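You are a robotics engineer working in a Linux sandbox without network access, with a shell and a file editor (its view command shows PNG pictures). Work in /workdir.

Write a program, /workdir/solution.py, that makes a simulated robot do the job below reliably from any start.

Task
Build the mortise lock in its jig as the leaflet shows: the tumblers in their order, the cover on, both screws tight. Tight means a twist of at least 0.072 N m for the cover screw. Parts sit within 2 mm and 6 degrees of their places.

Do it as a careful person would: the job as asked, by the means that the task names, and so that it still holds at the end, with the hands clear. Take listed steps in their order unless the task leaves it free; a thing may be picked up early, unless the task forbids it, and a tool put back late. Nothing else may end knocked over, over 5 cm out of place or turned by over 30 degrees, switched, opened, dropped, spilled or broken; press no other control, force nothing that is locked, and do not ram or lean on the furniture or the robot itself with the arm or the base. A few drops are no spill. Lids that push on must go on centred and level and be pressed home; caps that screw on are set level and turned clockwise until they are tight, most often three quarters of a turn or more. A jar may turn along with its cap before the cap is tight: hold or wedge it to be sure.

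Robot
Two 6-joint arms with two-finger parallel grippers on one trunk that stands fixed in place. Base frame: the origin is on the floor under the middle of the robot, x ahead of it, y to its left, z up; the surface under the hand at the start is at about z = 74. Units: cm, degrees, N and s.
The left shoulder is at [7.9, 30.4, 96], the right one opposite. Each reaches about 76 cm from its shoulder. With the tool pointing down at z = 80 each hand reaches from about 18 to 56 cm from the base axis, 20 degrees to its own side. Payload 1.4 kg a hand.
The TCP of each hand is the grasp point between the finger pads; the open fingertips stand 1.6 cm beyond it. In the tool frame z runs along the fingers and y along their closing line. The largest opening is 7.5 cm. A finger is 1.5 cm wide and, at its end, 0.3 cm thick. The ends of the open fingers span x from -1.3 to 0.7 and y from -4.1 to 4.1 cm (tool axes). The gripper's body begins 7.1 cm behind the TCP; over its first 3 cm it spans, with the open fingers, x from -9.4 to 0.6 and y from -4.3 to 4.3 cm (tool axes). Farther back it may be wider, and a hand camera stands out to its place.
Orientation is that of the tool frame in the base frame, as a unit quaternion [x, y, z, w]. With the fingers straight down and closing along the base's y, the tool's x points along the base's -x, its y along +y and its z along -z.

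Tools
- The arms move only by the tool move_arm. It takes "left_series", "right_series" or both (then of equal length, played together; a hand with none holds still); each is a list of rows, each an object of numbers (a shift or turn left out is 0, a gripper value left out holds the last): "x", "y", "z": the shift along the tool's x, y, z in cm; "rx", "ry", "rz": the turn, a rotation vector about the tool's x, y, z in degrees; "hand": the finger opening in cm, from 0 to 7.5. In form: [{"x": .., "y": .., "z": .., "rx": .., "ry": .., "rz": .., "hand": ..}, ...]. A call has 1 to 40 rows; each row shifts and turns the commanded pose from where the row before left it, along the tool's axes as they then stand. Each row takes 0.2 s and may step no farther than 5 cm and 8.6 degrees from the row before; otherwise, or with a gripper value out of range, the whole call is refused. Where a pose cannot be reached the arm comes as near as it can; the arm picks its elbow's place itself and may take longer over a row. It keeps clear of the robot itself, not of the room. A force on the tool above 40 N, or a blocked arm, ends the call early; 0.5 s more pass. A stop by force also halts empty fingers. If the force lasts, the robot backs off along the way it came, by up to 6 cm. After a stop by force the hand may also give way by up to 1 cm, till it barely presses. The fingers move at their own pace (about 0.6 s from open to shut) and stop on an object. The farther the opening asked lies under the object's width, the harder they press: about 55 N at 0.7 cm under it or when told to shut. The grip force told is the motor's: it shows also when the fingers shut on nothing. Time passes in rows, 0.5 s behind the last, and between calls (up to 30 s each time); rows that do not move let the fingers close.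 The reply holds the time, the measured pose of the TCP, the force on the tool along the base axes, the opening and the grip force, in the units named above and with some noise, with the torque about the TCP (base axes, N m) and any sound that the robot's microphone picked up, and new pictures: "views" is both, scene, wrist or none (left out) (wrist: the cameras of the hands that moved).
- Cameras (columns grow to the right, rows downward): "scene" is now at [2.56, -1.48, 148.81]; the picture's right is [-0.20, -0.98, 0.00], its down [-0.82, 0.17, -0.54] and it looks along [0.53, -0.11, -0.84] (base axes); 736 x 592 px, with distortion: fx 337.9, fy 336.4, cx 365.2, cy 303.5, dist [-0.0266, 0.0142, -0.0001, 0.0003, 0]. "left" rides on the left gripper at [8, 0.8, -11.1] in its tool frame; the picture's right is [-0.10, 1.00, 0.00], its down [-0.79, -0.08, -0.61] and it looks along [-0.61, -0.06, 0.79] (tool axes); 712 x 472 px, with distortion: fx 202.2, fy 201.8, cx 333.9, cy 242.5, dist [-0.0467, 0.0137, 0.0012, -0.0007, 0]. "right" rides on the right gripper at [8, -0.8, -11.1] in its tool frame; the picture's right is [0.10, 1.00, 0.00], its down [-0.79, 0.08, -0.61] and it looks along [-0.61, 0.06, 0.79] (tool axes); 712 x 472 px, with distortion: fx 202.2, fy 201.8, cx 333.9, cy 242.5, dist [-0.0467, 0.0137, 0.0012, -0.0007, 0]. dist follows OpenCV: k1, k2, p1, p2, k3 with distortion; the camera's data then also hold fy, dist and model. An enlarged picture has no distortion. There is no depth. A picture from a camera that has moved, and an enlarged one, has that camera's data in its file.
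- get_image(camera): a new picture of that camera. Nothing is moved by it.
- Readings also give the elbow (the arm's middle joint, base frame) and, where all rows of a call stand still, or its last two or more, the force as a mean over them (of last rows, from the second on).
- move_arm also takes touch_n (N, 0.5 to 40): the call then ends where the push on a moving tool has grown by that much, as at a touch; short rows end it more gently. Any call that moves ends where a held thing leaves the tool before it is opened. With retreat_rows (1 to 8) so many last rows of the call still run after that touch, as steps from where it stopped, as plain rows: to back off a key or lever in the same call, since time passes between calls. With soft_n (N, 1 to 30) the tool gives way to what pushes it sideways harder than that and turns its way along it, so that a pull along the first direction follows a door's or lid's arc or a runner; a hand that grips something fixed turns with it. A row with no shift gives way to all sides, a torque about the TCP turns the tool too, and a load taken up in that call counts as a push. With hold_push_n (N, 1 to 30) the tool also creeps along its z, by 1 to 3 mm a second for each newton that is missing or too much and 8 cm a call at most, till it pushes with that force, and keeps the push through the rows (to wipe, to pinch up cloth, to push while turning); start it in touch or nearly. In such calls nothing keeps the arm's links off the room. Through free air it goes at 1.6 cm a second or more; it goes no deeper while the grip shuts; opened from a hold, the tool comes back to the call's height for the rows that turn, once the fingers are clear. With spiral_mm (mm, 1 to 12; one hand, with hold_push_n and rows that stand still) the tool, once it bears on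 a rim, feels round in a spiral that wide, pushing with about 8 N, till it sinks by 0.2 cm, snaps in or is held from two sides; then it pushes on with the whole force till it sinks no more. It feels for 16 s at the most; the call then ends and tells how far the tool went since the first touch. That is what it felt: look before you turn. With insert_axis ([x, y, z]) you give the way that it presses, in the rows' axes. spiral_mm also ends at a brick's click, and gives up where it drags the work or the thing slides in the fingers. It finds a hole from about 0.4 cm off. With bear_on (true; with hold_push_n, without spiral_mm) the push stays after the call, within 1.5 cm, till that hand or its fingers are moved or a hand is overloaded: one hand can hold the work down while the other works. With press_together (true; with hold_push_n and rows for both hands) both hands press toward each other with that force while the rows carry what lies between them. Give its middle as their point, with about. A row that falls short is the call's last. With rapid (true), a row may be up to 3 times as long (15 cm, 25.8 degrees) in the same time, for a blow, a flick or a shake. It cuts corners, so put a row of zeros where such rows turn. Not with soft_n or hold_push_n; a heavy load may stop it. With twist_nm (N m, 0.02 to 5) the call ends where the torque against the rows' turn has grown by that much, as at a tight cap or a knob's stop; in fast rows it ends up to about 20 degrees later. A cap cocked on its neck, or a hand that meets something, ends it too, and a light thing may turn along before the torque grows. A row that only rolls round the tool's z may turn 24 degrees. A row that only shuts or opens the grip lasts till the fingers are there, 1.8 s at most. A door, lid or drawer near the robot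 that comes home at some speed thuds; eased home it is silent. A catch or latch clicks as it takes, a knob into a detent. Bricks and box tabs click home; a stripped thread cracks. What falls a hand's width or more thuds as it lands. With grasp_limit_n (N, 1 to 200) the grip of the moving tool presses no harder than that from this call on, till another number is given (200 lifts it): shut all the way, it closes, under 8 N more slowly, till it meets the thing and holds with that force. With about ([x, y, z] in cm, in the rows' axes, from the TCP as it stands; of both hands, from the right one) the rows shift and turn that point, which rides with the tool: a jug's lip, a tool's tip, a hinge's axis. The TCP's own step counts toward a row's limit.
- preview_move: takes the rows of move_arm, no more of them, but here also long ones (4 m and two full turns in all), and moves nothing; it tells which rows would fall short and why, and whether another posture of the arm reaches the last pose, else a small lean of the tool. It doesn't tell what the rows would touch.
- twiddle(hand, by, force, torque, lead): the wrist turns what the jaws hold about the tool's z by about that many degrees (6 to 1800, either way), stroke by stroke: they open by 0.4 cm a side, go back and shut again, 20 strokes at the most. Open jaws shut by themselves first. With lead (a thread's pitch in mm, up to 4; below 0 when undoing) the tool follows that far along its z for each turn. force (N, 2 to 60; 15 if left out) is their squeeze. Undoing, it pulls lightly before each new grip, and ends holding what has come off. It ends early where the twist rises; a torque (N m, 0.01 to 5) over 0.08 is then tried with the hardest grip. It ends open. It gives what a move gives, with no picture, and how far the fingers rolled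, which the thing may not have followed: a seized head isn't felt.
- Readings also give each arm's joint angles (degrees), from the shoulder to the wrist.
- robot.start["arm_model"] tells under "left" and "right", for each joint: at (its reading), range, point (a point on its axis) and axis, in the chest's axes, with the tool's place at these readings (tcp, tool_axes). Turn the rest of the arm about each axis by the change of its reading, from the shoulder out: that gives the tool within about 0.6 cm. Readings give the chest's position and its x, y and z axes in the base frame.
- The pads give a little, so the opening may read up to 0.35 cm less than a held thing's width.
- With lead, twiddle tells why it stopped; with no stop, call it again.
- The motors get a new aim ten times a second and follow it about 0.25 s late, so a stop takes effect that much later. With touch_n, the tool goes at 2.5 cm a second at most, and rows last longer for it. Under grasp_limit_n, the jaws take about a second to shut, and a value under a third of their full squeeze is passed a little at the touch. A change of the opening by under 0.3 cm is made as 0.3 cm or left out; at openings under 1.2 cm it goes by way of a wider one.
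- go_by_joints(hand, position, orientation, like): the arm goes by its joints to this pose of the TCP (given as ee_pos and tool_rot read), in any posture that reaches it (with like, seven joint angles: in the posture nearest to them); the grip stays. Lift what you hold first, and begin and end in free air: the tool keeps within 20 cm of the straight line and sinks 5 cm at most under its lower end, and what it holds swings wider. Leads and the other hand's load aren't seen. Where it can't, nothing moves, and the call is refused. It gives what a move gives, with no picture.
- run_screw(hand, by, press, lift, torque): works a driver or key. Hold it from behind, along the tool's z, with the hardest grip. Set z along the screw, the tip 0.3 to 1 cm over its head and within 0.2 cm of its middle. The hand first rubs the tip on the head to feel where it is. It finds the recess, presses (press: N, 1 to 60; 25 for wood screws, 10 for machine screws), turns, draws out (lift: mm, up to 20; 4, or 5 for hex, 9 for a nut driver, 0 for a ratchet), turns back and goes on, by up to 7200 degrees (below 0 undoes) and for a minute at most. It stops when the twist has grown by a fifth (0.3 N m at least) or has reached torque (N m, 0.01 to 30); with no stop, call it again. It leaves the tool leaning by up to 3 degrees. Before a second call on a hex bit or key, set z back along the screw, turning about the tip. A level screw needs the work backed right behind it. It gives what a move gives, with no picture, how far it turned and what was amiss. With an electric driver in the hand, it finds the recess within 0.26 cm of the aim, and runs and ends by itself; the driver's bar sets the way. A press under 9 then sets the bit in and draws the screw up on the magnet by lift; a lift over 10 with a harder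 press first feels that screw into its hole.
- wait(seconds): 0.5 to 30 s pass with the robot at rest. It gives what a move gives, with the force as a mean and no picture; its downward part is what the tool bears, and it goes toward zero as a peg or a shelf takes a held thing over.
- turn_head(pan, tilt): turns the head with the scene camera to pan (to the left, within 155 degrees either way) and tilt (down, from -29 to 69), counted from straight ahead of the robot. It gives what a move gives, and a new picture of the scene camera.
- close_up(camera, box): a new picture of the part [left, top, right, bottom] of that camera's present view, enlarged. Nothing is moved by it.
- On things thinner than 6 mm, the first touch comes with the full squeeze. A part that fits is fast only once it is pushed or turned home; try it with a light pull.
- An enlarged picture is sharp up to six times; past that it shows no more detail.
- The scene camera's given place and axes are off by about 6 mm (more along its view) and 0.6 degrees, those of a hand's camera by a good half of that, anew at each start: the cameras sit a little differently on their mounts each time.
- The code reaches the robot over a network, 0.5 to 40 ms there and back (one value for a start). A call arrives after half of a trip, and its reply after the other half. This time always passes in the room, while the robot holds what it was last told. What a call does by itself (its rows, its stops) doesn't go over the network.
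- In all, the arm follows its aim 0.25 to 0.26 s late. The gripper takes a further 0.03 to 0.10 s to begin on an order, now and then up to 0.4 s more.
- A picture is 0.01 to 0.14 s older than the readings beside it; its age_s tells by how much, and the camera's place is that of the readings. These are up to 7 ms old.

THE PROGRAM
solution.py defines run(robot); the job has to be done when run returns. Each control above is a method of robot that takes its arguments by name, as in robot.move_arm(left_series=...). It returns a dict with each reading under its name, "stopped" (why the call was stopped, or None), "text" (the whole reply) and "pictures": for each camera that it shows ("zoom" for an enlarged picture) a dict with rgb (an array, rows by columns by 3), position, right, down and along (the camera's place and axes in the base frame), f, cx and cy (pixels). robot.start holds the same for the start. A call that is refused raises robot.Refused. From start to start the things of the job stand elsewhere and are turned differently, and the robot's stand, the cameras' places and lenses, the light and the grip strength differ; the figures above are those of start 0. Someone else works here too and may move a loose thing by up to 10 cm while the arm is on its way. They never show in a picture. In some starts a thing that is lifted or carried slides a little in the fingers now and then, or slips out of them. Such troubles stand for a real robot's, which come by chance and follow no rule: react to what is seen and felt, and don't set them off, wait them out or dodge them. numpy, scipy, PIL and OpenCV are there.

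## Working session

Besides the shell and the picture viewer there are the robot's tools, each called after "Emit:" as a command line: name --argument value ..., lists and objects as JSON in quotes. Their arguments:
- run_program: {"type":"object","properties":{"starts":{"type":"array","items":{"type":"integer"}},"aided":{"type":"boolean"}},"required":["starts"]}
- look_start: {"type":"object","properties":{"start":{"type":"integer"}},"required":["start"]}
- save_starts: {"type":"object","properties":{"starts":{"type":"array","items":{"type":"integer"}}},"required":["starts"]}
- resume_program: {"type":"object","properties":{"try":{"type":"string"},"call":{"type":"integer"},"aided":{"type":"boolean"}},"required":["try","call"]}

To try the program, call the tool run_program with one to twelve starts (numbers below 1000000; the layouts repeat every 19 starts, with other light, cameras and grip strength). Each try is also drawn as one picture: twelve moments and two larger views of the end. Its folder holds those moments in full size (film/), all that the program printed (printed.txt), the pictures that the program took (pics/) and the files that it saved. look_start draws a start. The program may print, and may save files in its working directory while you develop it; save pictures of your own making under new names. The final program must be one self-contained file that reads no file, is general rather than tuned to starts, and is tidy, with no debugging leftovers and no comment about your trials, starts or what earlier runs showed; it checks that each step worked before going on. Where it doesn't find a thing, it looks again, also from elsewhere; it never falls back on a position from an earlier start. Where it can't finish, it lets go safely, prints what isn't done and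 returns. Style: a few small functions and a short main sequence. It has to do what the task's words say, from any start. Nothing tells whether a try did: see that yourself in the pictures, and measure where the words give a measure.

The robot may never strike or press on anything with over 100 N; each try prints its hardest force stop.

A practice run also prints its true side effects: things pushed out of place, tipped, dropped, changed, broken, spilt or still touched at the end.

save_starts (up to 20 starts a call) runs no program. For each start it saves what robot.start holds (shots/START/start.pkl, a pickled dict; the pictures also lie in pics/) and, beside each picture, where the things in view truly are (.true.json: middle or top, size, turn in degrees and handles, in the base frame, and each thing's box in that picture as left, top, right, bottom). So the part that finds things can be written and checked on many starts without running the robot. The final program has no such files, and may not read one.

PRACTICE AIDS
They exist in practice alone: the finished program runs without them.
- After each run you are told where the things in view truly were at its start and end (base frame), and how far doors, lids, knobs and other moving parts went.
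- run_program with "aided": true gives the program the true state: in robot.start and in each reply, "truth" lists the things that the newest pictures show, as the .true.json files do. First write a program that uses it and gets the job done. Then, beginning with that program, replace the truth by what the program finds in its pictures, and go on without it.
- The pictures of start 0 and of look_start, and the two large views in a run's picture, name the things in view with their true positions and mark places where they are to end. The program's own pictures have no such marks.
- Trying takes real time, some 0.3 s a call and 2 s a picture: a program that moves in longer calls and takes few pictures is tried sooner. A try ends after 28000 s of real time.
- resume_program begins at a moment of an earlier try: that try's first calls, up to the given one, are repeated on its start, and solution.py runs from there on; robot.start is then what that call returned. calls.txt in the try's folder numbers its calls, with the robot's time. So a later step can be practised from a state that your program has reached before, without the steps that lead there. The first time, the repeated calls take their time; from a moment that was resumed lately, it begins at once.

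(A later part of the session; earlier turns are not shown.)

```bash
cd /workdir/dev; F="^left_\|^right_\|^right j\|^chest\|^head\|BLOCKED\| lock [01]\|noted\|^ch$\|joints allow\|ribs\|guesses\|refine"; ./lg 071_start210 "$F" | sed -n '/===== rocker/,/===== deadbolt/p' | cut -c1-150 | head -60;  ./lg 071_start224 "$F" | sed -n '/===== motor/,/===== latch/p' | cut -c1-150 | head -70
```

```text
410 ===== rocker
410 choose_move rocker left w 1.49 pick h101 t36 place h-30 t36 e93
412 seated False [-16.75 42.77 -1.27 1.1 -.43 130.95]
412 spot rocker True [27.1 36.82 74.48] yaw 131 down [-.02 -. -1. ]
412 choose_move rocker left w 1.49 pick h101 t37 place h-30 t36 e93
413 settle 
414 at grasp [-.04 .04 -.05]
415 grip 0 1.36 28.1
419 post_observer h90 t45 [-17. -27. 23.] own [-12. 8. 6.]
424 settle 53,-35,81 33,-21,52 15,-22,48
426 settle 
429 seated False [-.04 -.01 .53 1.27 -.12 1.39]
432 seated False [-.03 -.01 .49 .08 -.9 .52]
435 seated False [-.03 -.01 .49 -.31 -.23 .13]
438 seated False [-.03 -.01 .51 .17 -.53 .4 ]
441 seated False [-.03 -.01 .5 .1 -.41 .43]
444 settle 6,-27,52 16,-13,54
448 settle -1,-14,23 4,-1,28
451 seated False [-.03 -.01 .54 .81 -.08 .5 ]
454 seated False [-.02 -.02 .52 1.12 -.49 .66]
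457 seated False [-.03 -.01 .5 .15 -.46 .27]
460 seated False [-.03 -.01 .52 .49 -.34 .17]
463 seated False [-.03 -.01 .5 -.03 -.3 -.06]
466 settle 7,-23,56 4,-17,40
469 settle 8,-8,34
472 seated False [-.04 -.01 .53 1.11 -.07 .63]
475 seated False [-.03 -.01 .51 1.28 -.54 .54]
478 seated False [-.03 -.01 .51 .33 -.34 .02]
481 seated False [-.03 -.01 .51 .36 -.26 .1 ]
484 seated False [-.03 -.01 .51 .35 -.31 .13]
488 settle -6,-33,62 15,-26,63 14,-17,37
491 settle 8,-4,36
494 seated False [-.03 . .53 1.15 -.06 .54]
497 seated False [-.03 -. .48 .21 -.49 .23]
500 seated False [-.03 -.01 .48 .16 -.52 .34]
503 seated False [-.03 -. .48 .12 -.49 .19]
506 seated False [-.03 -. .48 .14 -.37 .12]
509 settle 23,-32,63 1,-12,25
512 settle 9,-10,31
515 seated False [-.02 . .54 .38 .63 .24]
518 seated False [-.03 -.02 .5 .67 -.42 .56]
521 seated False [-.03 -.01 .49 -.13 -.33 .27]
524 seated False [-.03 -.01 .5 .21 -.41 .38]
527 seated False [-.03 -.02 .5 -. -.39 .16]
528 lower_in:1833 < put_in:1870 < deliver:2096 < shift_part:2113 < fit_part:2134 < persist:2157 Setback('the rocker does not go in')
529 grip 0 1.36 28.4
534 grip 2.36 2.38 .1
535 choose_move rocker left w 1.49 pick h-20 t31 place h0 t30 e74
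537 seated False [ 7.09 5.74 -.98 .36 -.64 -20.96]
537 spot rocker True [50.94 -.21 74.78] yaw -21 down [-.01 -.01 -1. ]
537 choose_move rocker left w 1.49 pick h-21 t31 place h0 t30 e74
541 settle -19,17,-33 6,-10,26 6,-6,8
542 at grasp [-.08 .05 -.03]
543 grip 0 1.36 28.4
544 STOPPED move_arm stopped in row 6 (left hand): the held thing left the tool; the commanded pose is now the measured one
544 follow:722 < glide:741 < lift:756 < grasp:1700 < shift_part:2112 < fit_part:2134 < persist:2157 Blocked('the left arm was stopped: stopped in row 
545 grip 0 .0 44.6
559 choose_move rocker left w 1.49 pick h-27 t30 place h0 t30 e74
561 seated False [ 7.14 5.79 -.99 .13 -.69 -27.22]
561 spot rocker True [50.99 -.17 74.77] yaw -27 down [-.01 -. -1. ]
78 ===== motor
78 choose_move motor left w 1.8 pick h-27 t36 place h-40 t36 e138
81 seated False [13.9 10.95 -.91 1.4 -.48 152.86]
81 spot motor True [57.08 3.11 74.84] yaw 153 down [-.02 . -1. ]
81 choose_move motor left w 1.8 pick h-27 t35 place h-40 t36 e138
88 settle 40,-6,21 21,9,18 12,-22,6 -11,10,-4 5,-13,11 -1,-9,-4
89 at grasp [-.07 .08 .01]
90 grip 0 1.7 30.9
97 grip 2.7 2.71 .1
98 choose_move motor right w 1.8 pick h140 t6 place h-0 t6 e87
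102 seated False [-7.24 14.21 -.8 1.34 -.9 140.59]
102 spot motor True [35.94 6.37 74.95] yaw 141 down [-.02 . -1. ]
102 choose_move motor right w 1.8 pick h140 t7 place h-0 t6 e87
105 settle 13,7,-3 6,-2,7
106 at grasp [.13 .01 .08]
107 grip 0 1.73 31.2
111 post_observer h-90 t44 [-14. 23. 18.] own [-10. -1. 12.]
116 settle 65,43,63 35,23,47 25,13,50
124 settle 6,-3,35 4,18,27 4,-6,6 28,10,57 22,15,37 10,5,27
127 seated False [.02 -.04 .33 -.27 .51 -.55]
130 seated False [.01 -.04 .34 -.07 .36 -.1 ]
133 seated False [. -.03 .34 -.08 .42 .2 ]
136 seated False [.01 -.03 .33 -.02 .42 .45]
139 seated False [. -.02 .34 -.01 .44 .55]
142 settle 38,29,66 18,20,40
145 settle 3,3,21
148 seated False [.09 .02 .32 -.94 -.24 1.35]
151 seated False [.09 -. .33 -. .46 -.26]
154 seated False [.08 . .34 .06 .41 .07]
157 seated False [.08 . .34 .12 .3 .2 ]
160 seated False [-.01 -.03 .35 -.16 .31 .12]
165 settle -3,14,65 1,6,38 33,11,56 19,9,39
168 settle 14,7,35
171 seated False [-.02 -.01 .35 -.57 -.22 .74]
174 seated False [-.01 -.02 .36 -.31 -.1 .07]
177 seated False [-.01 -.02 .35 -.06 .16 -.03]
180 seated False [-.01 -.02 .36 -.05 .2 .15]
183 seated False [-.01 -.02 .35 .08 .37 .02]
189 settle 28,3,65 36,4,67 -8,4,36 20,10,56 15,4,34
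197 settle 8,12,40 23,13,31 26,10,44 8,4,43 -4,-4,10 12,10,24
200 seated False [.05 -.02 .35 -.93 -.39 -.08]
203 seated False [.05 -.03 .35 .17 .1 .1 ]
206 seated False [.05 -.03 .36 .23 .12 .21]
209 seated False [.05 -.03 .36 .29 .15 .28]
212 seated False [.04 -.02 .36 .27 -. .27]
215 settle 26,35,68 15,19,32
218 settle 12,12,39
221 seated False [-. .02 .34 -1.06 -.29 1.37]
224 seated False [.01 -.01 .36 -.5 .12 -.54]
227 seated False [-. -.02 .37 -.59 -.03 .18]
230 seated False [-. -.01 .36 .3 .06 .04]
233 seated False [-. -.01 .37 .5 .12 .22]
234 lower_in:1833 < put_in:1870 < deliver:2096 < shift_part:2113 < fit_part:2134 < persist:2157 Setback('the motor does not go in')
235 grip 0 1.73 30.3
241 grip 2.73 2.71 .1
242 choose_move motor right w 1.8 pick h-20 t24 place h-0 t24 e109
244 seated False [-6.96 14.08 -.55 .31 -.72 -19.48]
244 spot motor True [36.22 6.24 75.2 ] yaw -20 down [-.01 -.01 -1. ]
244 choose_move motor right w 1.8 pick h-20 t25 place h-0 t24 e109
245 settle 
246 at grasp [-.05 -.05 -.02]
247 grip 0 1.7 30.6
251 post_observer h-69 t45 [8. 29. 24.] own [-13. -1. 9.]
255 settle 18,-10,25 10,2,25
257 settle 
260 seated False [.06 -. .47 .1 -.22 .25]
263 seated True [-. .01 .11 -.03 -.18 .35]
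263 seated True c [-. .01 .11 -.03 -.18 .35]
265 grip 2.3 2.3 .1
268 seated True [-.01 -. .11 .87 -.84 -.88]
```

```bash
cd /workdir/runs; cat 06[5-9]*/printed.txt 07[01]*/printed.txt | grep -i "slipped" | sort | uniq -c; cat 06[7-9]*/printed.txt 07[01]*/printed.txt | grep "^Setback" | sed 's/row [0-9]*//; s/left\|right//g' | cut -c1-90 | sort | uniq -c | sort -rn | head -40; cd /workdir/dev; ./m x_log x_log2; mkdir -p bak74; cp v_*.py bak74/
```

```text
      8 The black tumbler has slipped out.
      4 The brass tumbler has slipped out.
      5 The cam has slipped out.
      2 The cover has slipped out.
      7 The deadbolt has slipped out.
      4 The follower has slipped out.
      8 The latch has slipped out.
      4 The left screw has slipped out.
      7 The motor has slipped out.
      1 The right screw has slipped out.
      4 The rocker has slipped out.
      5 The spring has slipped out.
      5 The steel tumbler has slipped out.
      3 The switch has slipped out.
     53 Setback: the  screw is not where it was
     45 Setback: the  arm finds no free way
     44 Setback: let fall
     33 Setback: the  arm cannot reach there
     29 Setback: the steel tumbler is not where it was
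     25 Setback: the  arm was stopped: stopped in  ( hand): the held thing  the tool; the commande
     22 Setback: the fingers did not close on the  screw
     20 Setback: the motor is not where it was
     14 Setback: the brass tumbler is not to be seen
     14 Setback: the black tumbler is not where it was
     12 Setback: the bit is not to be seen
     11 Setback: the switch is not to be seen
     11 Setback: the spring sits badly in the fingers
     10 Setback: the  camera has lost the lock
      8 Setback: the spring is not where it was
      8 Setback: the follower cannot be reached
      8 Setback: the fingers did not close on the spring
      7 Setback: the cover is not where it was
      6 Setback: the black tumbler cannot be reached
      6 Setback: the  screw does not go in
      6 Setback: the  screw cannot be reached
      6 Setback: the  camera finds no place to watch from
      5 Setback: the fingers did not close on the motor
      5 Setback: the brass tumbler cannot be reached
      4 Setback: the steel tumbler does not go in
      4 Setback: the brass tumbler sits badly in the fingers
      3 Setback: the spring does not go in
      3 Setback: the fingers did not close on the brass tumbler
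      3 Setback: the cover does not go in
      3 Setback: the black tumbler is not in the fingers
      2 Setback: the steel tumbler does not sit 
      2 Setback: the spring is not in the fingers
      2 Setback: the spring cannot be reached
      2 Setback: the rocker is not where it was
      2 Setback: the rocker does not go in
      2 Setback: the fingers did not close on the switch
      2 Setback: the fingers did not close on the follower
      2 Setback: the fingers did not close on the deadbolt
      2 Setback: the fingers did not close on the cam
      2 Setback: the brass tumbler does not go in
```

Emit:
run_program --starts '[228,229,230,231,232,233,234,235,236,237,238,239]'

```text
start 228: the program ran to its end; ended at 2287 s after 1145 calls; force stops 0; side effects: none; picture: runs/074_start228/film.png
truly, at the start (base frame, cm): latch bolt middle [51.6, 31.4, 74.8], turned -113.0 degrees; bolt spring middle [43.0, 10.1, 75.1], turned -90.0 degrees; spindle follower middle [32.8, 8.9, 75.6], turned 60.0 degrees; return rocker middle [50.9, 7.3, 74.7], turned 31.0 degrees; throw cam middle [38.7, 6.2, 75.2], turned -104.0 degrees; clutch motor middle [33.7, -2.1, 74.7], turned 178.0 degrees; deadbolt middle [51.2, -64.0, 74.8], turned -40.0 degrees; brass tumbler middle [33.0, -39.8, 75.4], turned -92.0 degrees; black tumbler middle [32.8, -45.3, 75.4], turned -92.0 degrees; steel tumbler middle [33.2, -34.3, 75.4], turned -92.0 degrees; bolt switch middle [29.7, -57.1, 74.7], turned -27.0 degrees; mortise cover middle [29.0, -20.2, 76.1], turned 73.0 degrees; cover screw middle [26.8, -37.0, 74.6], turned -178.0 degrees; cover screw middle [45.1, -39.7, 74.8], turned -82.0 degrees; bolt parts board middle [37.2, -41.5, 74.8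], turned -92.0 degrees; cover plate rest middle [31.9, -13.0, 74.7], turned -92.0 degrees
truly, at the end (base frame, cm): latch bolt middle [43.2, -9.1, 75.8], turned -90.0 degrees; bolt spring middle [48.6, -9.2, 75.7], turned -89.0 degrees; spindle follower middle [46.5, -12.1, 75.9], turned -91.0 degrees; return rocker middle [48.9, -15.1, 75.8], turned -90.0 degrees; throw cam middle [43.1, -16.5, 75.8], turned -89.0 degrees; clutch motor middle [42.9, -12.7, 75.7], turned -90.0 degrees; deadbolt middle [44.1, -19.5, 75.8], turned -90.0 degrees; steel tumbler middle [45.9, -19.5, 75.8], turned -93.0 degrees; mortise cover middle [45.5, -14.9, 77.5], turned -90.0 degrees; cover screw middle [49.3, -22.8, 76.6], turned 123.0 degrees; bolt parts board middle [37.2, -41.5, 74.8], turned -92.0 degrees
truly, parts that move: way bar (green end pushed in: it drives in; red: o slides from -5 (shut) to 5 (open) mm: 5 at the start, 5 to 5 on the way, 5 at the end; electric cross screwdriver shaft turns from 0 (shut) to 360 (open) degrees: 0 at the start, 0 to 0 on the way, 0 at the end
Setback: the fingers did not close on the spring
Setback: the right arm cannot reach there
Setback: the right arm cannot reach there
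Setback: the cover does not go in
Setback: the cover does not go in
Setback: the cover does not go in
Setback: the right screw does not sit right
Setback: the right screw is not where it was
The lock is built.

start 229: the program ran to its end; ended at 1650 s after 877 calls; force stops 0; side effects: none; picture: runs/074_start229/film.png
truly, at the start (base frame, cm): latch bolt middle [48.7, 18.3, 74.8], turned -23.0 degrees; bolt spring middle [38.0, 20.1, 75.1], turned -90.0 degrees; spindle follower middle [19.9, 17.3, 75.1], turned 12.0 degrees; return rocker middle [27.7, 37.3, 74.7], turned 41.0 degrees; throw cam middle [40.2, 26.3, 75.2], turned -89.0 degrees; clutch motor middle [34.2, 16.3, 75.2], turned -132.0 degrees; deadbolt middle [38.5, -27.8, 75.2], turned 180.0 degrees; brass tumbler middle [28.7, -31.5, 75.4], turned -90.0 degrees; black tumbler middle [28.7, -37.0, 75.4], turned -90.0 degrees; steel tumbler middle [28.7, -26.0, 75.5], turned -90.0 degrees; bolt switch middle [19.3, -36.7, 74.7], turned -123.0 degrees; mortise cover middle [25.6, -16.8, 76.2], turned 112.0 degrees; cover screw middle [29.0, -41.4, 74.9], turned -76.0 degrees; cover screw middle [44.9, -23.7, 74.3], turned -163.0 degrees; electric cross screwdriver middle [54.7, -28.1, 89.9], turned -56.0 degrees; bolt parts board middle [33.0, -33.0, 74.8], turned -90.0 degrees
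truly, at the end (base frame, cm): latch bolt middle [38.1, 0.8, 75.8], turned -90.0 degrees; bolt spring middle [43.6, 0.8, 75.6], turned -92.0 degrees; spindle follower middle [41.5, -2.2, 75.9], turned -90.0 degrees; return rocker middle [43.9, -5.1, 75.8], turned -93.0 degrees; throw cam middle [38.1, -6.5, 75.8], turned -90.0 degrees; clutch motor middle [37.8, -2.8, 75.7], turned -90.0 degrees; deadbolt middle [38.8, -9.6, 75.8], turned -90.0 degrees; brass tumbler middle [40.8, -9.6, 75.5], turned -92.0 degrees; black tumbler middle [40.8, -9.6, 75.8], turned -91.0 degrees; steel tumbler middle [40.8, -9.6, 76.1], turned -91.0 degrees; bolt switch middle [39.3, -12.4, 75.7], turned -91.0 degrees; mortise cover middle [40.6, -5.0, 77.4], turned -90.0 degrees; cover screw middle [36.7, 2.9, 76.4], turned 25.0 degrees; cover screw middle [44.3, -12.8, 76.4], turned -162.0 degrees; bolt parts board middle [33.1, -33.1, 74.8], turned -90.0 degrees
truly, parts that move: way bar (green end pushed in: it drives in; red: o slides from -5 (shut) to 5 (open) mm: 5 at the start, 5 to 5 on the way, 5 at the end; electric cross screwdriver shaft turns from 0 (shut) to 360 (open) degrees: 0 at the start, 0 to 0 on the way, 0 at the end
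Setback: the switch is not in the fingers
Setback: the rocker does not go in
Setback: the left arm was stopped: stopped in row 4 (left hand): the held thing left the tool; the commanded pose is now the measured one
The cover has slipped out.
The lock is built.

start 230: the program ran to its end; ended at 1640 s after 968 calls; force stops 0; side effects: none; picture: runs/074_start230/film.png
truly, at the start (base frame, cm): latch bolt middle [60.7, 17.6, 75.2], turned 1.0 degrees; bolt spring middle [55.0, 22.2, 75.1], turned -83.0 degrees; spindle follower middle [44.4, 5.0, 75.1], turned 41.0 degrees; return rocker middle [53.9, 30.4, 75.2], turned -171.0 degrees; throw cam middle [34.2, 26.2, 74.7], turned -21.0 degrees; clutch motor middle [35.6, 19.4, 74.7], turned 64.0 degrees; deadbolt middle [56.3, -27.8, 75.2], turned 42.0 degrees; brass tumbler middle [45.8, -33.5, 75.4], turned -86.0 degrees; black tumbler middle [46.2, -39.0, 75.4], turned -86.0 degrees; steel tumbler middle [45.4, -28.0, 75.4], turned -86.0 degrees; bolt switch middle [36.5, -42.3, 74.7], turned 22.0 degrees; mortise cover middle [39.0, -9.9, 76.2], turned 99.0 degrees; bolt parts board middle [50.2, -34.7, 74.8], turned -86.0 degrees; latch parts board middle [50.3, 24.0, 74.5], turned -83.0 degrees
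truly, at the end (base frame, cm): latch bolt middle [53.0, 0.8, 75.8], turned -90.0 degrees; spindle follower middle [56.5, -2.2, 75.9], turned -91.0 degrees; return rocker middle [58.8, -5.1, 75.8], turned -88.0 degrees; throw cam middle [53.1, -6.6, 75.8], turned -90.0 degrees; clutch motor middle [52.8, -2.8, 75.7], turned -91.0 degrees; deadbolt middle [54.0, -9.6, 75.8], turned -91.0 degrees; brass tumbler middle [55.9, -9.7, 75.5], turned -89.0 degrees; black tumbler middle [55.9, -9.7, 75.8], turned -89.0 degrees; steel tumbler middle [55.8, -9.7, 76.1], turned -90.0 degrees; bolt switch middle [54.3, -12.4, 75.7], turned -91.0 degrees; mortise cover middle [55.5, -5.1, 77.4], turned -90.0 degrees
truly, parts that move: way bar (green end pushed in: it drives in; red: o slides from -5 (shut) to 5 (open) mm: 5 at the start, 5 to 5 on the way, 5 at the end; electric cross screwdriver shaft turns from 0 (shut) to 360 (open) degrees: 0 at the start, -4658.6 to 0 on the way, -4658.6 at the end
Setback: the switch does not go in
Setback: the switch does not go in
The lock is built.

start 231: the program ran to its end; ended at 1488 s after 817 calls; force stops 0; side effects: none; picture: runs/074_start231/film.png
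truly, at the start (base frame, cm): latch bolt middle [35.6, 38.1, 74.8], turned -95.0 degrees; bolt spring middle [45.3, 19.8, 75.1], turned -89.0 degrees; spindle follower middle [42.4, 28.4, 75.6], turned -12.0 degrees; return rocker middle [42.6, 9.4, 74.6], turned -7.0 degrees; throw cam middle [37.5, 6.0, 74.7], turned 109.0 degrees; clutch motor middle [47.9, 38.1, 74.7], turned 1.0 degrees; deadbolt middle [47.4, -24.5, 75.2], turned 46.0 degrees; brass tumbler middle [35.7, -31.5, 75.4], turned -90.0 degrees; black tumbler middle [35.7, -37.0, 75.4], turned -90.0 degrees; steel tumbler middle [35.7, -26.0, 75.4], turned -90.0 degrees; bolt switch middle [43.9, -51.3, 74.7], turned -45.0 degrees; mortise cover middle [33.2, -12.6, 76.1], turned 65.0 degrees; cover screw middle [29.7, -28.4, 74.6], turned 134.0 degrees; cover screw middle [36.6, -50.7, 74.3], turned -23.0 degrees; cover plate rest middle [36.4, -5.6, 74.7], turned -105.0 degrees; latch parts board middle [40.8, 22.1, 74.5], turned -89.0 degrees
truly, at the end (base frame, cm): latch bolt middle [48.1, 0.7, 75.8], turned -89.0 degrees; bolt spring middle [53.5, 0.8, 75.7], turned -89.0 degrees; spindle follower middle [51.5, -2.3, 75.9], turned -91.0 degrees; return rocker middle [53.9, -5.1, 75.8], turned -90.0 degrees; throw cam middle [48.0, -6.6, 75.8], turned -90.0 degrees; clutch motor middle [47.7, -2.9, 75.7], turned -91.0 degrees; deadbolt middle [49.0, -9.7, 75.8], turned -90.0 degrees; brass tumbler middle [50.8, -9.7, 75.5], turned -89.0 degrees; black tumbler middle [50.8, -9.7, 75.8], turned -88.0 degrees; steel tumbler middle [50.8, -9.7, 76.1], turned -88.0 degrees; bolt switch middle [49.3, -12.5, 75.7], turned -90.0 degrees; mortise cover middle [50.5, -5.0, 77.4], turned -90.0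 degrees; cover screw middle [46.7, 2.9, 76.4], turned 165.0 degrees; cover screw middle [54.3, -12.9, 76.4], turned 56.0 degrees
truly, parts that move: way bar (green end pushed in: it drives in; red: o slides from -5 (shut) to 5 (open) mm: 5 at the start, 5 to 5 on the way, 5 at the end; electric cross screwdriver shaft turns from 0 (shut) to 360 (open) degrees: 0 at the start, 0 to 0 on the way, 0 at the end
Setback: the cam does not go in
Setback: the right screw does not sit right
The lock is built.

start 232: the program ran to its end; ended at 1436 s after 795 calls; force stops 0; side effects: none; picture: runs/074_start232/film.png
truly, at the start (base frame, cm): latch bolt middle [37.1, 40.4, 74.8], turned 39.0 degrees; bolt spring middle [48.0, 20.1, 75.1], turned -90.0 degrees; spindle follower middle [65.9, 6.4, 75.1], turned 168.0 degrees; return rocker middle [34.8, -17.8, 74.7], turned 54.0 degrees; throw cam middle [49.4, 23.6, 75.2], turned 164.0 degrees; clutch motor middle [40.6, -15.7, 74.7], turned 140.0 degrees; deadbolt middle [53.7, -31.3, 75.2], turned 1.0 degrees; brass tumbler middle [40.9, -34.2, 75.4], turned -89.0 degrees; black tumbler middle [41.0, -39.7, 75.4], turned -89.0 degrees; steel tumbler middle [40.8, -28.7, 75.4], turned -89.0 degrees; bolt switch middle [32.1, -32.0, 74.7], turned -131.0 degrees; mortise cover middle [35.3, 0.5, 76.2], turned -94.0 degrees; cover screw middle [38.2, -25.3, 74.9], turned -108.0 degrees; cover screw middle [28.4, -19.5, 74.3], turned -172.0 degrees; bolt parts board middle [45.3, -35.6, 74.8], turned -89.0 degrees; electric cross screwdriver middle [63.2, -30.2, 89.9], turned -100.0 degrees
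truly, at the end (base frame, cm): latch bolt middle [48.1, 0.8, 75.8], turned -90.0 degrees; bolt spring middle [53.5, 0.8, 75.7], turned -89.0 degrees; return rocker middle [53.9, -5.1, 75.8], turned -89.0 degrees; clutch motor middle [47.8, -2.8, 75.7], turned -90.0 degrees; deadbolt middle [48.9, -9.6, 75.8], turned -90.0 degrees; brass tumbler middle [50.8, -9.6, 75.5], turned -89.0 degrees; black tumbler middle [50.8, -9.6, 75.8], turned -90.0 degrees; steel tumbler middle [50.9, -9.6, 76.1], turned -90.0 degrees; bolt switch middle [49.2, -12.4, 75.7], turned -91.0 degrees; mortise cover middle [50.5, -5.0, 77.4], turned -90.0 degrees; cover screw middle [46.7, 2.9, 76.4], turned 6.0 degrees; cover screw middle [54.3, -12.8, 76.4], turned 116.0 degrees
truly, parts that move: way bar (green end pushed in: it drives in; red: o slides from -5 (shut) to 5 (open) mm: 5 at the start, 5 to 5 on the way, 5 at the end; electric cross screwdriver shaft turns from 0 (shut) to 360 (open) degrees: 0 at the start, 0 to 0 on the way, 0 at the end
Setback: the latch sits badly in the fingers
The lock is built.

start 233: the program ran to its end; ended at 1227 s after 665 calls; force stops 0; side effects: none; picture: runs/074_start233/film.png
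truly, at the start (base frame, cm): latch bolt middle [58.3, 9.7, 74.8], turned -19.0 degrees; bolt spring middle [48.0, 15.1, 75.1], turned -90.0 degrees; spindle follower middle [58.2, 31.0, 75.1], turned 50.0 degrees; return rocker middle [54.4, 20.6, 75.1], turned 155.0 degrees; throw cam middle [36.5, 9.1, 75.2], turned -71.0 degrees; clutch motor middle [31.4, 6.1, 74.7], turned -39.0 degrees; deadbolt middle [34.5, -43.3, 75.1], turned -4.0 degrees; brass tumbler middle [41.0, -37.0, 75.4], turned -91.0 degrees; black tumbler middle [40.9, -42.5, 75.4], turned -91.0 degrees; steel tumbler middle [41.1, -31.5, 75.4], turned -91.0 degrees; bolt switch middle [47.0, -57.5, 74.7], turned -104.0 degrees; mortise cover middle [36.9, -9.1, 76.2], turned 89.0 degrees; cover screw middle [35.0, -32.5, 74.6], turned 141.0 degrees; cover screw middle [60.6, -21.7, 74.3], turned -110.0 degrees; cover plate rest middle [37.3, -6.1, 74.7], turned -92.0 degrees; bolt parts board middle [45.3, -38.6, 74.8], turned -91.0 degrees
truly, at the end (base frame, cm): latch bolt middle [48.0, -4.2, 75.8], turned -90.0 degrees; bolt spring middle [53.5, -4.3, 75.7], turned -90.0 degrees; spindle follower middle [51.5, -7.2, 75.9], turned -90.0 degrees; throw cam middle [48.1, -11.5, 75.8], turned -91.0 degrees; clutch motor middle [47.8, -7.8, 75.7], turned -90.0 degrees; deadbolt middle [48.9, -14.6, 75.8], turned -90.0 degrees; brass tumbler middle [50.8, -14.7, 75.5], turned -90.0 degrees; steel tumbler middle [50.8, -14.7, 76.1], turned -89.0 degrees; mortise cover middle [50.5, -10.1, 77.4], turned -90.0 degrees; cover screw middle [46.7, -2.1, 76.4], turned 32.0 degrees
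truly, parts that move: way bar (green end pushed in: it drives in; red: o slides from -5 (shut) to 5 (open) mm: 5 at the start, 5 to 5 on the way, 5 at the end; electric cross screwdriver shaft turns from 0 (shut) to 360 (open) degrees: 0 at the start, 0 to 0 on the way, 0 at the end
The lock is built.

start 234: the program ran to its end; ended at 1221 s after 689 calls; force stops 0; side effects: none; picture: runs/074_start234/film.png
truly, at the start (base frame, cm): latch bolt middle [31.9, 52.4, 74.8], turned -171.0 degrees; bolt spring middle [43.0, 30.1, 75.1], turned -90.0 degrees; spindle follower middle [41.8, 25.5, 75.6], turned -52.0 degrees; return rocker middle [52.5, 32.4, 74.7], turned 14.0 degrees; throw cam middle [26.5, 19.1, 74.7], turned -50.0 degrees; clutch motor middle [45.5, 35.7, 75.2], turned 31.0 degrees; deadbolt middle [48.4, -21.0, 75.2], turned 1.0 degrees; brass tumbler middle [35.4, -27.6, 75.4], turned -82.0 degrees; black tumbler middle [36.1, -33.0, 75.4], turned -82.0 degrees; steel tumbler middle [34.6, -22.1, 75.4], turned -82.0 degrees; bolt switch middle [33.2, -41.6, 75.0], turned 37.0 degrees; mortise cover middle [29.1, 2.0, 76.2], turned -87.0 degrees; cover screw middle [48.9, -39.3, 74.6], turned -132.0 degrees; cover screw middle [43.0, -25.8, 74.8], turned 23.0 degrees; cover plate rest middle [29.1, 2.0, 74.7], turned -87.0 degrees; mortise case middle [45.3, 5.0, 76.0], turned -90.0 degrees
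truly, at the end (base frame, cm): latch bolt middle [43.1, 10.8, 75.8], turned -90.0 degrees; bolt spring middle [48.5, 10.7, 75.7], turned -90.0 degrees; spindle follower middle [46.5, 7.8, 75.9], turned -91.0 degrees; return rocker middle [48.8, 4.8, 75.8], turned -89.0 degrees; throw cam middle [43.1, 3.5, 75.8], turned -90.0 degrees; clutch motor middle [42.8, 7.2, 75.7], turned -90.0 degrees; deadbolt middle [43.8, 0.3, 75.8], turned -90.0 degrees; brass tumbler middle [45.8, 0.3, 75.5], turned -90.0 degrees; black tumbler middle [45.8, 0.3, 75.8], turned -90.0 degrees; steel tumbler middle [45.8, 0.3, 76.1], turned -90.0 degrees; bolt switch middle [44.3, -2.4, 75.7], turned -90.0 degrees; mortise cover middle [45.5, 4.9, 77.4], turned -90.0 degrees; cover screw middle [41.7, 12.9, 76.4], turned -31.0 degrees; cover screw middle [49.3, -2.8, 76.4], turned 125.0 degrees
truly, parts that move: way bar (green end pushed in: it drives in; red: o slides from -5 (shut) to 5 (open) mm: 5 at the start, 5 to 5 on the way, 5 at the end
Setback: the left screw does not go in
The lock is built.

start 235: the program ran to its end; ended at 1205 s after 681 calls; force stops 0; side effects: none; picture: runs/074_start235/film.png
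truly, at the start (base frame, cm): latch bolt middle [61.3, 26.9, 74.8], turned 165.0 degrees; bolt spring middle [48.0, 20.1, 75.1], turned -90.0 degrees; spindle follower middle [31.9, 24.1, 75.1], turned 69.0 degrees; return rocker middle [39.2, 42.2, 74.7], turned -121.0 degrees; throw cam middle [54.4, 38.9, 74.7], turned -45.0 degrees; clutch motor middle [30.0, 9.3, 74.7], turned 163.0 degrees; deadbolt middle [52.7, -27.0, 75.2], turned -170.0 degrees; brass tumbler middle [38.7, -31.5, 75.4], turned -90.0 degrees; black tumbler middle [38.7, -37.0, 75.4], turned -90.0 degrees; steel tumbler middle [38.7, -26.0, 75.4], turned -90.0 degrees; bolt switch middle [38.7, -48.6, 74.7], turned 166.0 degrees; mortise cover middle [36.9, -6.0, 76.2], turned 88.0 degrees; cover screw middle [48.4, -49.3, 74.3], turned 88.0 degrees; cover screw middle [51.5, -48.3, 74.3], turned -146.0 degrees; cover plate rest middle [36.7, -3.3, 74.7], turned -88.0 degrees; bolt parts board middle [43.0, -33.0, 74.8], turned -90.0 degrees
truly, at the end (base frame, cm): latch bolt middle [48.1, 0.8, 75.8], turned -90.0 degrees; bolt spring middle [53.6, 0.9, 75.7], turned -90.0 degrees; spindle follower middle [51.5, -2.2, 75.9], turned -91.0 degrees; return rocker middle [53.9, -5.1, 75.8], turned -90.0 degrees; throw cam middle [48.1, -6.5, 75.8], turned -90.0 degrees; clutch motor middle [47.8, -2.7, 75.7], turned -90.0 degrees; deadbolt middle [48.9, -9.6, 75.8], turned -90.0 degrees; steel tumbler middle [50.8, -9.6, 76.1], turned -90.0 degrees; mortise cover middle [50.5, -5.0, 77.4], turned -90.0 degrees
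truly, parts that move: way bar (green end pushed in: it drives in; red: o slides from -5 (shut) to 5 (open) mm: 5 at the start, 5 to 5 on the way, 5 at the end; electric cross screwdriver shaft turns from 0 (shut) to 360 (open) degrees: 0 at the start, 0 to 0 on the way, 0 at the end
Setback: the cover does not sit right
The lock is built.

start 236: the program ran to its end; ended at 1312 s after 719 calls; force stops 0; side effects: none; picture: runs/074_start236/film.png
truly, at the start (base frame, cm): latch bolt middle [45.6, 18.3, 75.2], turned 78.0 degrees; bolt spring middle [43.0, 10.1, 75.1], turned -90.0 degrees; spindle follower middle [29.3, 28.1, 75.1], turned 61.0 degrees; return rocker middle [30.2, -1.0, 74.7], turned -160.0 degrees; throw cam middle [50.3, 8.0, 74.7], turned -117.0 degrees; clutch motor middle [33.2, 6.7, 75.2], turned -12.0 degrees; deadbolt middle [44.4, -46.0, 75.2], turned 96.0 degrees; brass tumbler middle [34.0, -42.8, 75.4], turned -89.0 degrees; black tumbler middle [34.1, -48.3, 75.4], turned -89.0 degrees; steel tumbler middle [33.9, -37.3, 75.4], turned -89.0 degrees; bolt switch middle [48.5, -59.0, 74.7], turned -52.0 degrees; mortise cover middle [26.1, -23.2, 75.7], turned -91.0 degrees; cover screw middle [24.5, -41.7, 74.3], turned -163.0 degrees; cover screw middle [44.9, -66.4, 74.3], turned 73.0 degrees; bolt parts board middle [38.3, -44.2, 74.8], turned -89.0 degrees; electric cross screwdriver middle [57.8, -42.8, 89.9], turned -54.0 degrees
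truly, at the end (base frame, cm): latch bolt middle [43.0, -9.2, 75.8], turned -89.0 degrees; bolt spring middle [48.5, -9.2, 75.7], turned -90.0 degrees; spindle follower middle [46.5, -12.2, 75.9], turned -91.0 degrees; return rocker middle [48.8, -15.1, 75.8], turned -89.0 degrees; throw cam middle [43.1, -16.5, 75.8], turned -89.0 degrees; clutch motor middle [42.8, -12.8, 75.7], turned -90.0 degrees; deadbolt middle [43.9, -19.6, 75.8], turned -90.0 degrees; steel tumbler middle [45.8, -19.6, 76.1], turned -90.0 degrees; mortise cover middle [45.5, -15.1, 77.4], turned -90.0 degrees; bolt parts board middle [38.3, -44.2, 74.8], turned -89.0 degrees
truly, parts that move: way bar (green end pushed in: it drives in; red: o slides from -5 (shut) to 5 (open) mm: 5 at the start, 5 to 5 on the way, 5 at the end; electric cross screwdriver shaft turns from 0 (shut) to 360 (open) degrees: 0 at the start, 0 to 0 on the way, 0 at the end
Setback: the cover does not go in
The lock is built.

start 237: the program ran to its end; ended at 1628 s after 804 calls; force stops 0; side effects: none; picture: runs/074_start237/film.png
truly, at the start (base frame, cm): latch bolt middle [59.2, 31.9, 75.1], turned -99.0 degrees; bolt spring middle [55.2, 18.2, 75.1], turned -106.0 degrees; spindle follower middle [43.7, 16.7, 75.6], turned 128.0 degrees; return rocker middle [35.2, 32.0, 74.7], turned -117.0 degrees; throw cam middle [35.2, 26.8, 74.7], turned -109.0 degrees; clutch motor middle [42.6, 44.3, 74.7], turned 160.0 degrees; deadbolt middle [53.0, -52.0, 74.8], turned 95.0 degrees; black tumbler middle [38.7, -37.0, 75.4], turned -90.0 degrees; steel tumbler middle [38.7, -26.0, 75.5], turned -90.0 degrees; bolt switch middle [52.7, -35.9, 75.2], turned 6.0 degrees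; mortise cover middle [36.6, -27.1, 76.3], turned -98.0 degrees; cover screw middle [28.5, -38.5, 74.3], turned -171.0 degrees; cover screw middle [44.4, -57.9, 74.3], turned -119.0 degrees; bolt parts board middle [43.0, -33.0, 74.8], turned -90.0 degrees; cover plate rest middle [36.5, -5.0, 74.7], turned -90.0 degrees; mortise case middle [50.3, -5.0, 76.0], turned -90.0 degrees
truly, at the end (base frame, cm): latch bolt middle [48.1, 0.8, 75.8], turned -89.0 degrees; spindle follower middle [51.5, -2.2, 75.9], turned -91.0 degrees; return rocker middle [53.9, -5.1, 75.8], turned -90.0 degrees; throw cam middle [48.1, -6.5, 75.8], turned -89.0 degrees; clutch motor middle [47.8, -2.9, 75.7], turned -90.0 degrees; deadbolt middle [48.9, -9.6, 75.8], turned -90.0 degrees; black tumbler middle [50.9, -9.7, 75.8], turned -88.0 degrees; bolt switch middle [49.2, -12.5, 75.7], turned -91.0 degrees; mortise cover middle [50.5, -5.1, 77.4], turned -90.0 degrees
truly, parts that move: way bar (green end pushed in: it drives in; red: o slides from -5 (shut) to 5 (open) mm: 5 at the start, 5 to 5 on the way, 5 at the end; electric cross screwdriver shaft turns from 0 (shut) to 360 (open) degrees: 0 at the start, -4618.8 to 0.1 on the way, -4618.8 at the end
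Setback: the right arm was stopped: stopped in row 3 (right hand): the held thing left the tool; the commanded pose is now the measured one
The switch has slipped out.
Setback: the right arm was stopped: stopped in row 9 (right hand): the held thing left the tool; the commanded pose is now the measured one
The follower has slipped out.
Setback: the right screw sits badly in the fingers
The lock is built.

start 238: the program ran to its end; ended at 1541 s after 855 calls; force stops 0; side effects: none; picture: runs/074_start238/film.png
truly, at the start (base frame, cm): latch bolt middle [50.2, 38.4, 75.0], turned 105.0 degrees; bolt spring middle [50.3, 22.9, 75.1], turned -99.0 degrees; spindle follower middle [38.2, 9.2, 75.1], turned 25.0 degrees; return rocker middle [37.1, 26.7, 75.2], turned -166.0 degrees; throw cam middle [63.9, 26.9, 74.7], turned -13.0 degrees; clutch motor middle [56.1, 19.0, 75.0], turned 118.0 degrees; deadbolt middle [37.2, -47.8, 75.1], turned -99.0 degrees; brass tumbler middle [44.4, -34.5, 75.4], turned -103.0 degrees; black tumbler middle [43.1, -39.9, 75.4], turned -103.0 degrees; steel tumbler middle [45.7, -29.2, 75.4], turned -103.0 degrees; bolt switch middle [32.8, -41.1, 74.7], turned 174.0 degrees; mortise cover middle [40.5, -10.3, 76.0], turned -73.0 degrees; cover screw middle [58.3, -38.1, 74.7], turned 2.0 degrees; cover screw middle [47.1, -44.1, 74.8], turned -51.0 degrees; cover plate rest middle [42.3, -3.2, 74.7], turned -97.0 degrees; bolt parts board middle [48.3, -37.0, 74.8], turned -103.0 degrees
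truly, at the end (base frame, cm): latch bolt middle [53.1, 0.8, 75.8], turned -89.0 degrees; bolt spring middle [58.5, 0.8, 75.6], turned -89.0 degrees; spindle follower middle [56.5, -2.1, 75.9], turned -91.0 degrees; return rocker middle [58.8, -5.0, 75.8], turned -89.0 degrees; clutch motor middle [52.8, -2.8, 75.7], turned -90.0 degrees; deadbolt middle [54.0, -9.5, 75.8], turned -90.0 degrees; brass tumbler middle [55.8, -9.6, 75.5], turned -89.0 degrees; steel tumbler middle [55.8, -9.5, 76.1], turned -89.0 degrees; mortise cover middle [55.5, -5.0, 77.4], turned -90.0 degrees; cover screw middle [59.3, -12.8, 76.4], turned 108.0 degrees
truly, parts that move: way bar (green end pushed in: it drives in; red: o slides from -5 (shut) to 5 (open) mm: 5 at the start, 5 to 5 on the way, 5 at the end
Setback: the left arm was stopped: stopped in row 6 (left hand): the held thing left the tool; the commanded pose is now the measured one
The latch has slipped out.
Setback: the left arm was stopped: stopped in row 6 (left hand): the held thing left the tool; the commanded pose is now the measured one
The latch has slipped out.
Setback: the right arm was stopped: stopped in row 6 (right hand): the held thing left the tool; the commanded pose is now the measured one
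The steel tumbler has slipped out.
Setback: the fingers did not close on the right screw
The lock is built.

start 239: the program ran to its end; ended at 1394 s after 765 calls; force stops 0; side effects: none; picture: runs/074_start239/film.png
truly, at the start (base frame, cm): latch bolt middle [42.5, 51.5, 74.8], turned 70.0 degrees; bolt spring middle [47.0, 27.7, 75.1], turned -88.0 degrees; spindle follower middle [56.8, 33.5, 75.1], turned -38.0 degrees; return rocker middle [53.0, 25.2, 75.2], turned 142.0 degrees; throw cam middle [29.6, 32.8, 74.7], turned 82.0 degrees; clutch motor middle [44.3, 44.3, 74.7], turned 75.0 degrees; deadbolt middle [46.7, -15.4, 75.2], turned -75.0 degrees; brass tumbler middle [38.1, -23.7, 75.4], turned -85.0 degrees; black tumbler middle [38.6, -29.2, 75.4], turned -85.0 degrees; steel tumbler middle [37.6, -18.2, 75.4], turned -85.0 degrees; bolt switch middle [37.4, -40.4, 74.7], turned 146.0 degrees; mortise cover middle [34.7, 7.1, 76.2], turned 74.0 degrees; cover screw middle [28.1, -10.0, 74.3], turned 141.0 degrees; cover plate rest middle [36.9, 3.9, 74.7], turned -105.0 degrees; latch parts board middle [42.4, 30.0, 74.5], turned -88.0 degrees; mortise case middle [50.3, 5.0, 76.0], turned -90.0 degrees
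truly, at the end (base frame, cm): latch bolt middle [48.1, 10.8, 75.8], turned -90.0 degrees; bolt spring middle [53.6, 10.9, 75.7], turned -90.0 degrees; return rocker middle [53.8, 5.0, 75.8], turned -90.0 degrees; throw cam middle [48.1, 3.5, 75.8], turned -90.0 degrees; clutch motor middle [47.8, 7.2, 75.7], turned -91.0 degrees; deadbolt middle [49.0, 0.4, 75.8], turned -90.0 degrees; brass tumbler middle [50.8, 0.4, 75.5], turned -89.0 degrees; black tumbler middle [50.9, 0.4, 75.8], turned -89.0 degrees; steel tumbler middle [50.9, 0.4, 76.1], turned -90.0 degrees; bolt switch middle [49.3, -2.4, 75.7], turned -91.0 degrees; mortise cover middle [50.5, 5.0, 77.4], turned -90.0 degrees; cover screw middle [46.7, 12.9, 76.4], turned 5.0 degrees
truly, parts that move: electric cross screwdriver shaft turns from 0 (shut) to 360 (open) degrees: 0 at the start, -4707.5 to 0 on the way, -4707.4 at the end; way bar (green end pushed in: it drives in; red: o slides from -5 (shut) to 5 (open) mm: 5 at the start, 5 to 5 on the way, 5 at the end
Setback: the fingers did not close on the left screw
The lock is built.
```

```bash
cd /workdir/dev; F="^left_\|^right_\|^right j\|^chest\|^head\|BLOCKED\|settle\| lock [01]\|^ch$\|joints allow\|ribs\|guesses\|post_obs"; ./lg 074_start228 "$F" | sed -n '/===== deadbolt/,/===== left screw/p' | cut -c1-150 | head -150
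```

```text
312 ===== deadbolt
312 choose_move deadbolt right w 3.4 pick h-40 t36 place h-70 t36 e111
314 refine 0314r q .83 [-. . .01 -.03 .06 -.09]
314 seated False [ 6.95 -44.87 -.71 -2.07 .17 50.95]
314 noted False [ 7.74 -46.03 -.66 -2.1 .18 50.95]
314 spot deadbolt True [50.79 -63.82 75.07] yaw 51 down [.02 .03 -1. ]
314 choose_move deadbolt right w 3.4 pick h-39 t20 place h-90 t18 e104
316 refine 0316r q .83 [.02 -.01 -.03 .09 -.23 .2 ]
316 seated False [ 6.62 -44.8 -.98 -1.18 .43 50.71]
316 noted False [ 7.4 -45.94 -.94 -1.21 .43 50.71]
316 spot deadbolt True [50.46 -63.74 74.8 ] yaw 50 down [.02 .01 -1. ]
323 at grasp [.02 -.09 .05]
324 grip 0 3.34 26.3
326 refine 0326r q .84 [-.04 .01 .02 -.07 .5 .33]
332 refine 0331r,0332l q .83 [-.01 .04 .03 .48 .67 -.78]
336 refine 0335r,0336l q .82 [.02 -.02 -.02 -.4 -.1 .51]
341 refine 0340r,0341l q .82 [-.01 .03 .06 -.68 -.71 -.18]
341 seated True [.01 .03 .06 -.52 -.21 -.25]
341 seated True c [.01 .03 .06 -.52 -.21 -.25]
343 grip 3.94 3.95 .0
346 refine 0345r,0346l q .82 [.03 .03 .07 -.48 -.18 -.27]
346 seated True [.03 .03 .07 -.48 -.18 -.27]
346 noted True [.03 .03 .06 -.48 -.19 -.27]
346 ===== brass tumbler
346 choose_move brass tumbler right w 2.2 pick h-2 t18 place h-0 t18 e108
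348 refine 0348r q .89 [-.01 . .01 -.42 .04 -.05]
348 seated False [-13.08 -20.08 .01 -1.5 -.16 -2.02]
348 noted False [-12.98 -20.22 .02 -1.49 -.17 -2.02]
348 spot brass tumbler True [32.69 -39.04 75.64] yaw -2 down [-. .03 -1. ]
348 choose_move brass tumbler right w 2.2 pick h-2 t18 place h-0 t18 e108
352 at grasp [-.22 -.09 -.08]
353 grip 0 2.13 27.3
355 refine 0355r q .78 [.19 -.04 .06 .21 -.29 .01]
359 refine 0358r,0359l q .83 [-.15 -. .1 -.72 .09 -.15]
363 refine 0362r,0363l q .84 [.01 -. -.01 -.06 -.3 .27]
366 refine 0365r,0366l q .86 [-.02 .01 .01 -.19 .47 -.04]
366 seated True [-.05 -.02 .47 -.26 .65 .02]
366 seated True c [-.05 -.02 .47 -.26 .65 .02]
368 grip 2.69 2.7 .0
371 refine 0370r,0371l q .88 [-.05 -. .06 -.8 .4 -.01]
371 seated True [-.05 -. .06 -.8 .4 -.01]
371 noted True [-.05 -.01 .05 -.8 .4 -.01]
371 ===== black tumbler
371 choose_move black tumbler right w 2.2 pick h-1 t1 place h-0 t-0 e81
373 refine 0373r q .81 [.07 . -.11 .98 .14 -.07]
373 seated False [-13.5 -25.88 -.24 -.22 .68 -2.24]
373 noted False [-13.38 -26.02 -.26 -.22 .67 -2.24]
373 spot black tumbler True [32.27 -44.84 75.69] yaw -3 down [.01 . -1. ]
373 choose_move black tumbler right w 2.2 pick h-3 t-1 place h-0 t-0 e81
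378 at grasp [-.01 .04 .07]
379 grip 0 2.13 26.9
381 refine 0381r q .77 [.07 -.02 -.07 -.81 -.95 .28]
384 refine 0383r,0384l q .82 [-.08 -.02 .12 -.07 .26 -.2 ]
390 refine 0389r,0390l q .80 [.01 .01 -. -.62 -.07 .31]
394 refine 0393r,0394l q .73 [. .01 -.02 -.28 .72 .02]
394 seated True [-.02 -.04 .24 -.17 .6 -.02]
394 seated True c [-.02 -.04 .24 -.17 .6 -.02]
396 grip 2.73 2.74 .2
399 refine 0398r,0399l q .85 [-.02 -.05 .06 -1.24 .41 .17]
399 seated True [-.02 -.05 .06 -1.24 .41 .17]
399 noted True [-.02 -.05 .05 -1.24 .4 .17]
399 ===== steel tumbler
399 choose_move steel tumbler right w 2.2 pick h-3 t-1 place h-0 t-0 e82
401 refine 0401r q .88 [-.01 -. .02 -.32 .17 .04]
401 seated False [-12.88 -14.73 -.64 -.95 -.28 -2.24]
401 noted False [-12.8 -14.86 -.63 -.95 -.29 -2.24]
401 spot steel tumbler True [32.9 -33.68 75.59] yaw -3 down [-. .02 -1. ]
401 choose_move steel tumbler right w 2.2 pick h-3 t0 place h-0 t-0 e82
405 at grasp [.02 -.05 .09]
406 grip 0 2.13 25.9
408 refine 0408r q .81 [-.03 -.02 -.07 .46 .29 -.05]
411 refine 0410r,0411l q .80 [-.01 -.02 .02 -.37 -.33 . ]
414 refine 0413r,0414l q .70 [.1 .02 -.13 1.19 -1.41 -.17]
425 refine 0424r,0425l q .80 [-. . .13 -1.6 -15.43 .31]
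425 seated False [-.21 -.1 .63 -1.55 -15.28 .48]
428 refine 0427r,0428l q .79 [-.07 -.01 .29 -.32 -13.6 .2 ]
428 seated False [-.29 -.09 .72 -.31 -13.11 .16]
428 reach:747 < press:781 < try_entry:1846 < lower_in:1863 < put_in:1905 < deliver:2131 < shift_part:2148 < fit_part:2169 < persist:2192 Setback('the 
429 grip 0 2.13 26.8
429 travel:1285 < put_in:1901 < deliver:2131 < shift_part:2141 < fit_part:2169 < persist:2192 Setback('the right arm cannot reach there')
430 grip 0 2.13 27.4
438 grip 3.13 3.12 .1
439 choose_move steel tumbler right w 2.2 pick h20 t2 place h-140 t0 e79
441 refine 0441r q .88 [-.06 -.02 .13 -.89 .91 .11]
441 seated False [ -5.97 -38.3 -1.5 -.2 -1.14 -159.54]
441 noted False [ -9.27 -38.97 -1.48 -.1 -1.19 -159.54]
441 spot steel tumbler True [39.81 -57.26 74.73] yaw -160 down [-. -.01 -1. ]
441 choose_move steel tumbler right w 2.2 pick h20 t6 place h-140 t6 e79
447 at grasp [-.06 .01 .17]
448 grip 0 2.09 25.9
450 refine 0450r q .78 [-.14 -.08 -.12 -1.12 .82 -.39]
455 grip 3.09 3.08 .1
456 choose_move steel tumbler right w 2.2 pick h40 t0 place h-0 t-0 e82
458 refine 0458r q .87 [-.07 -.07 .16 -1. .38 .1 ]
458 seated False [-6.56 -40.89 -1.43 -1.08 .56 40.33]
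458 noted False [-6.78 -39.76 -1.45 -1.11 .57 40.33]
458 spot steel tumbler True [39.22 -59.85 74.79] yaw 40 down [.02 .01 -1. ]
458 choose_move steel tumbler right w 2.2 pick h40 t-1 place h-0 t-0 e82
462 at grasp [-.01 -.09 .19]
463 grip 0 2.09 26.1
465 refine 0465r q .68 [-.03 -.05 -.29 -.54 .37 -.16]
470 refine 0469r,0470l q .83 [-.09 -.02 .08 .08 -.81 . ]
475 refine 0474r,0475l q .82 [. . -.01 .27 .01 .21]
483 refine 0482r,0483l q .80 [-. .01 -.01 .33 .23 -.19]
483 seated True [-.02 -.04 .28 .26 .57 -.04]
483 seated True c [-.02 -.04 .28 .26 .57 -.04]
485 grip 2.69 2.7 .1
488 refine 0487r,0488l q .87 [-.03 .06 -.23 -.54 .11 -2.11]
488 seated True [-.03 .06 -.23 -.54 .11 -2.11]
488 noted True [-.03 -.01 -.23 -.54 .11 -2.11]
488 ===== cover
488 choose_move cover right w 2.68 pick h73 t5 place h-90 t-0 e88
492 refine 0492r q .85 [-.01 -.01 -.01 -.03 -.16 -.02]
492 seated False [-16.48 -4.81 -1.3 .45 -8.32 163.37]
492 noted False [-16.43 -4.81 -1.31 .4 -8.27 163.38]
492 spot cover True [28.93 -19.16 76.14] yaw 163 down [-.02 .1 -.99]
492 choose_move cover right w 2.68 pick h73 t6 place h-90 t-0 e88
497 at grasp [-.11 .04 -.03]
498 grip 0 2.74 54.8
500 refine 0500r q .85 [.06 .06 .08 .3 -.27 -.7 ]
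503 refine 0503l q .87 [-.03 -. .11 -.11 -.22 .54]
506 refine 0506l q .88 [.01 -.01 -.01 -.22 .2 .05]
509 refine 0509l q .89 [-.03 -.02 .16 -.62 -.03 -.57]
509 seated False [-.09 .03 .33 -.77 .01 -.08]
511 refine 0511l q .89 [-.05 .09 -. -.46 -.02 -.15]
511 seated False [-.09 .06 .31 -1.16 .08 -.23]
513 refine 0513l q .89 [-.02 .01 .02 .05 .04 .28]
513 seated False [-.06 .03 .31 -.87 .05 .37]
515 refine 0515l q .89 [-.04 .04 .02 -.15 .1 .05]
515 seated False [-.04 .03 .3 -.94 .08 .25]
517 refine 0517l q .89 [-.04 .03 . -.06 .07 -.08]
517 seated False [-.05 .04 .32 -.84 .17 .27]
520 refine 0520l q .89 [.02 -.1 -.02 -.17 -.38 -.07]
524 refine 0524l q .88 [.04 .03 .08 -. -.2 -.07]
524 seated False [.17 .07 .75 .28 -.49 .13]
526 refine 0526l q .89 [.04 . .01 -.1 -.04 .03]
526 seated False [.16 .07 .76 .33 -.36 .24]
528 refine 0528l q .89 [.03 -.02 -.03 .06 -.08 .03]
528 seated False [.16 .06 .75 .3 -.37 .27]
530 refine 0530l q .88 [.07 -.04 .07 .16 -.17 -.01]
530 seated False [.1 .07 .78 .37 -.31 .67]
532 refine 0532l q .89 [.06 .06 -.01 -.01 -.21 -.05]
532 seated False [.1 .06 .77 .34 -.36 .63]
536 refine 0536l q .87 [-.12 -.11 -.2 -.72 .26 -.19]
543 refine 0543l q .88 [.04 .04 .1 -.83 .58 .29]
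543 seated False [-.05 .02 .3 -.82 .75 .26]
545 refine 0545l q .89 [-.06 .08 .02 -.76 -.08 -.47]
545 seated False [-.08 .05 .3 -1.14 .13 -.23]
547 refine 0547l q .89 [-.04 .04 . -.33 .11 .23]
547 seated False [-.05 .03 .3 -.98 .11 .16]
```

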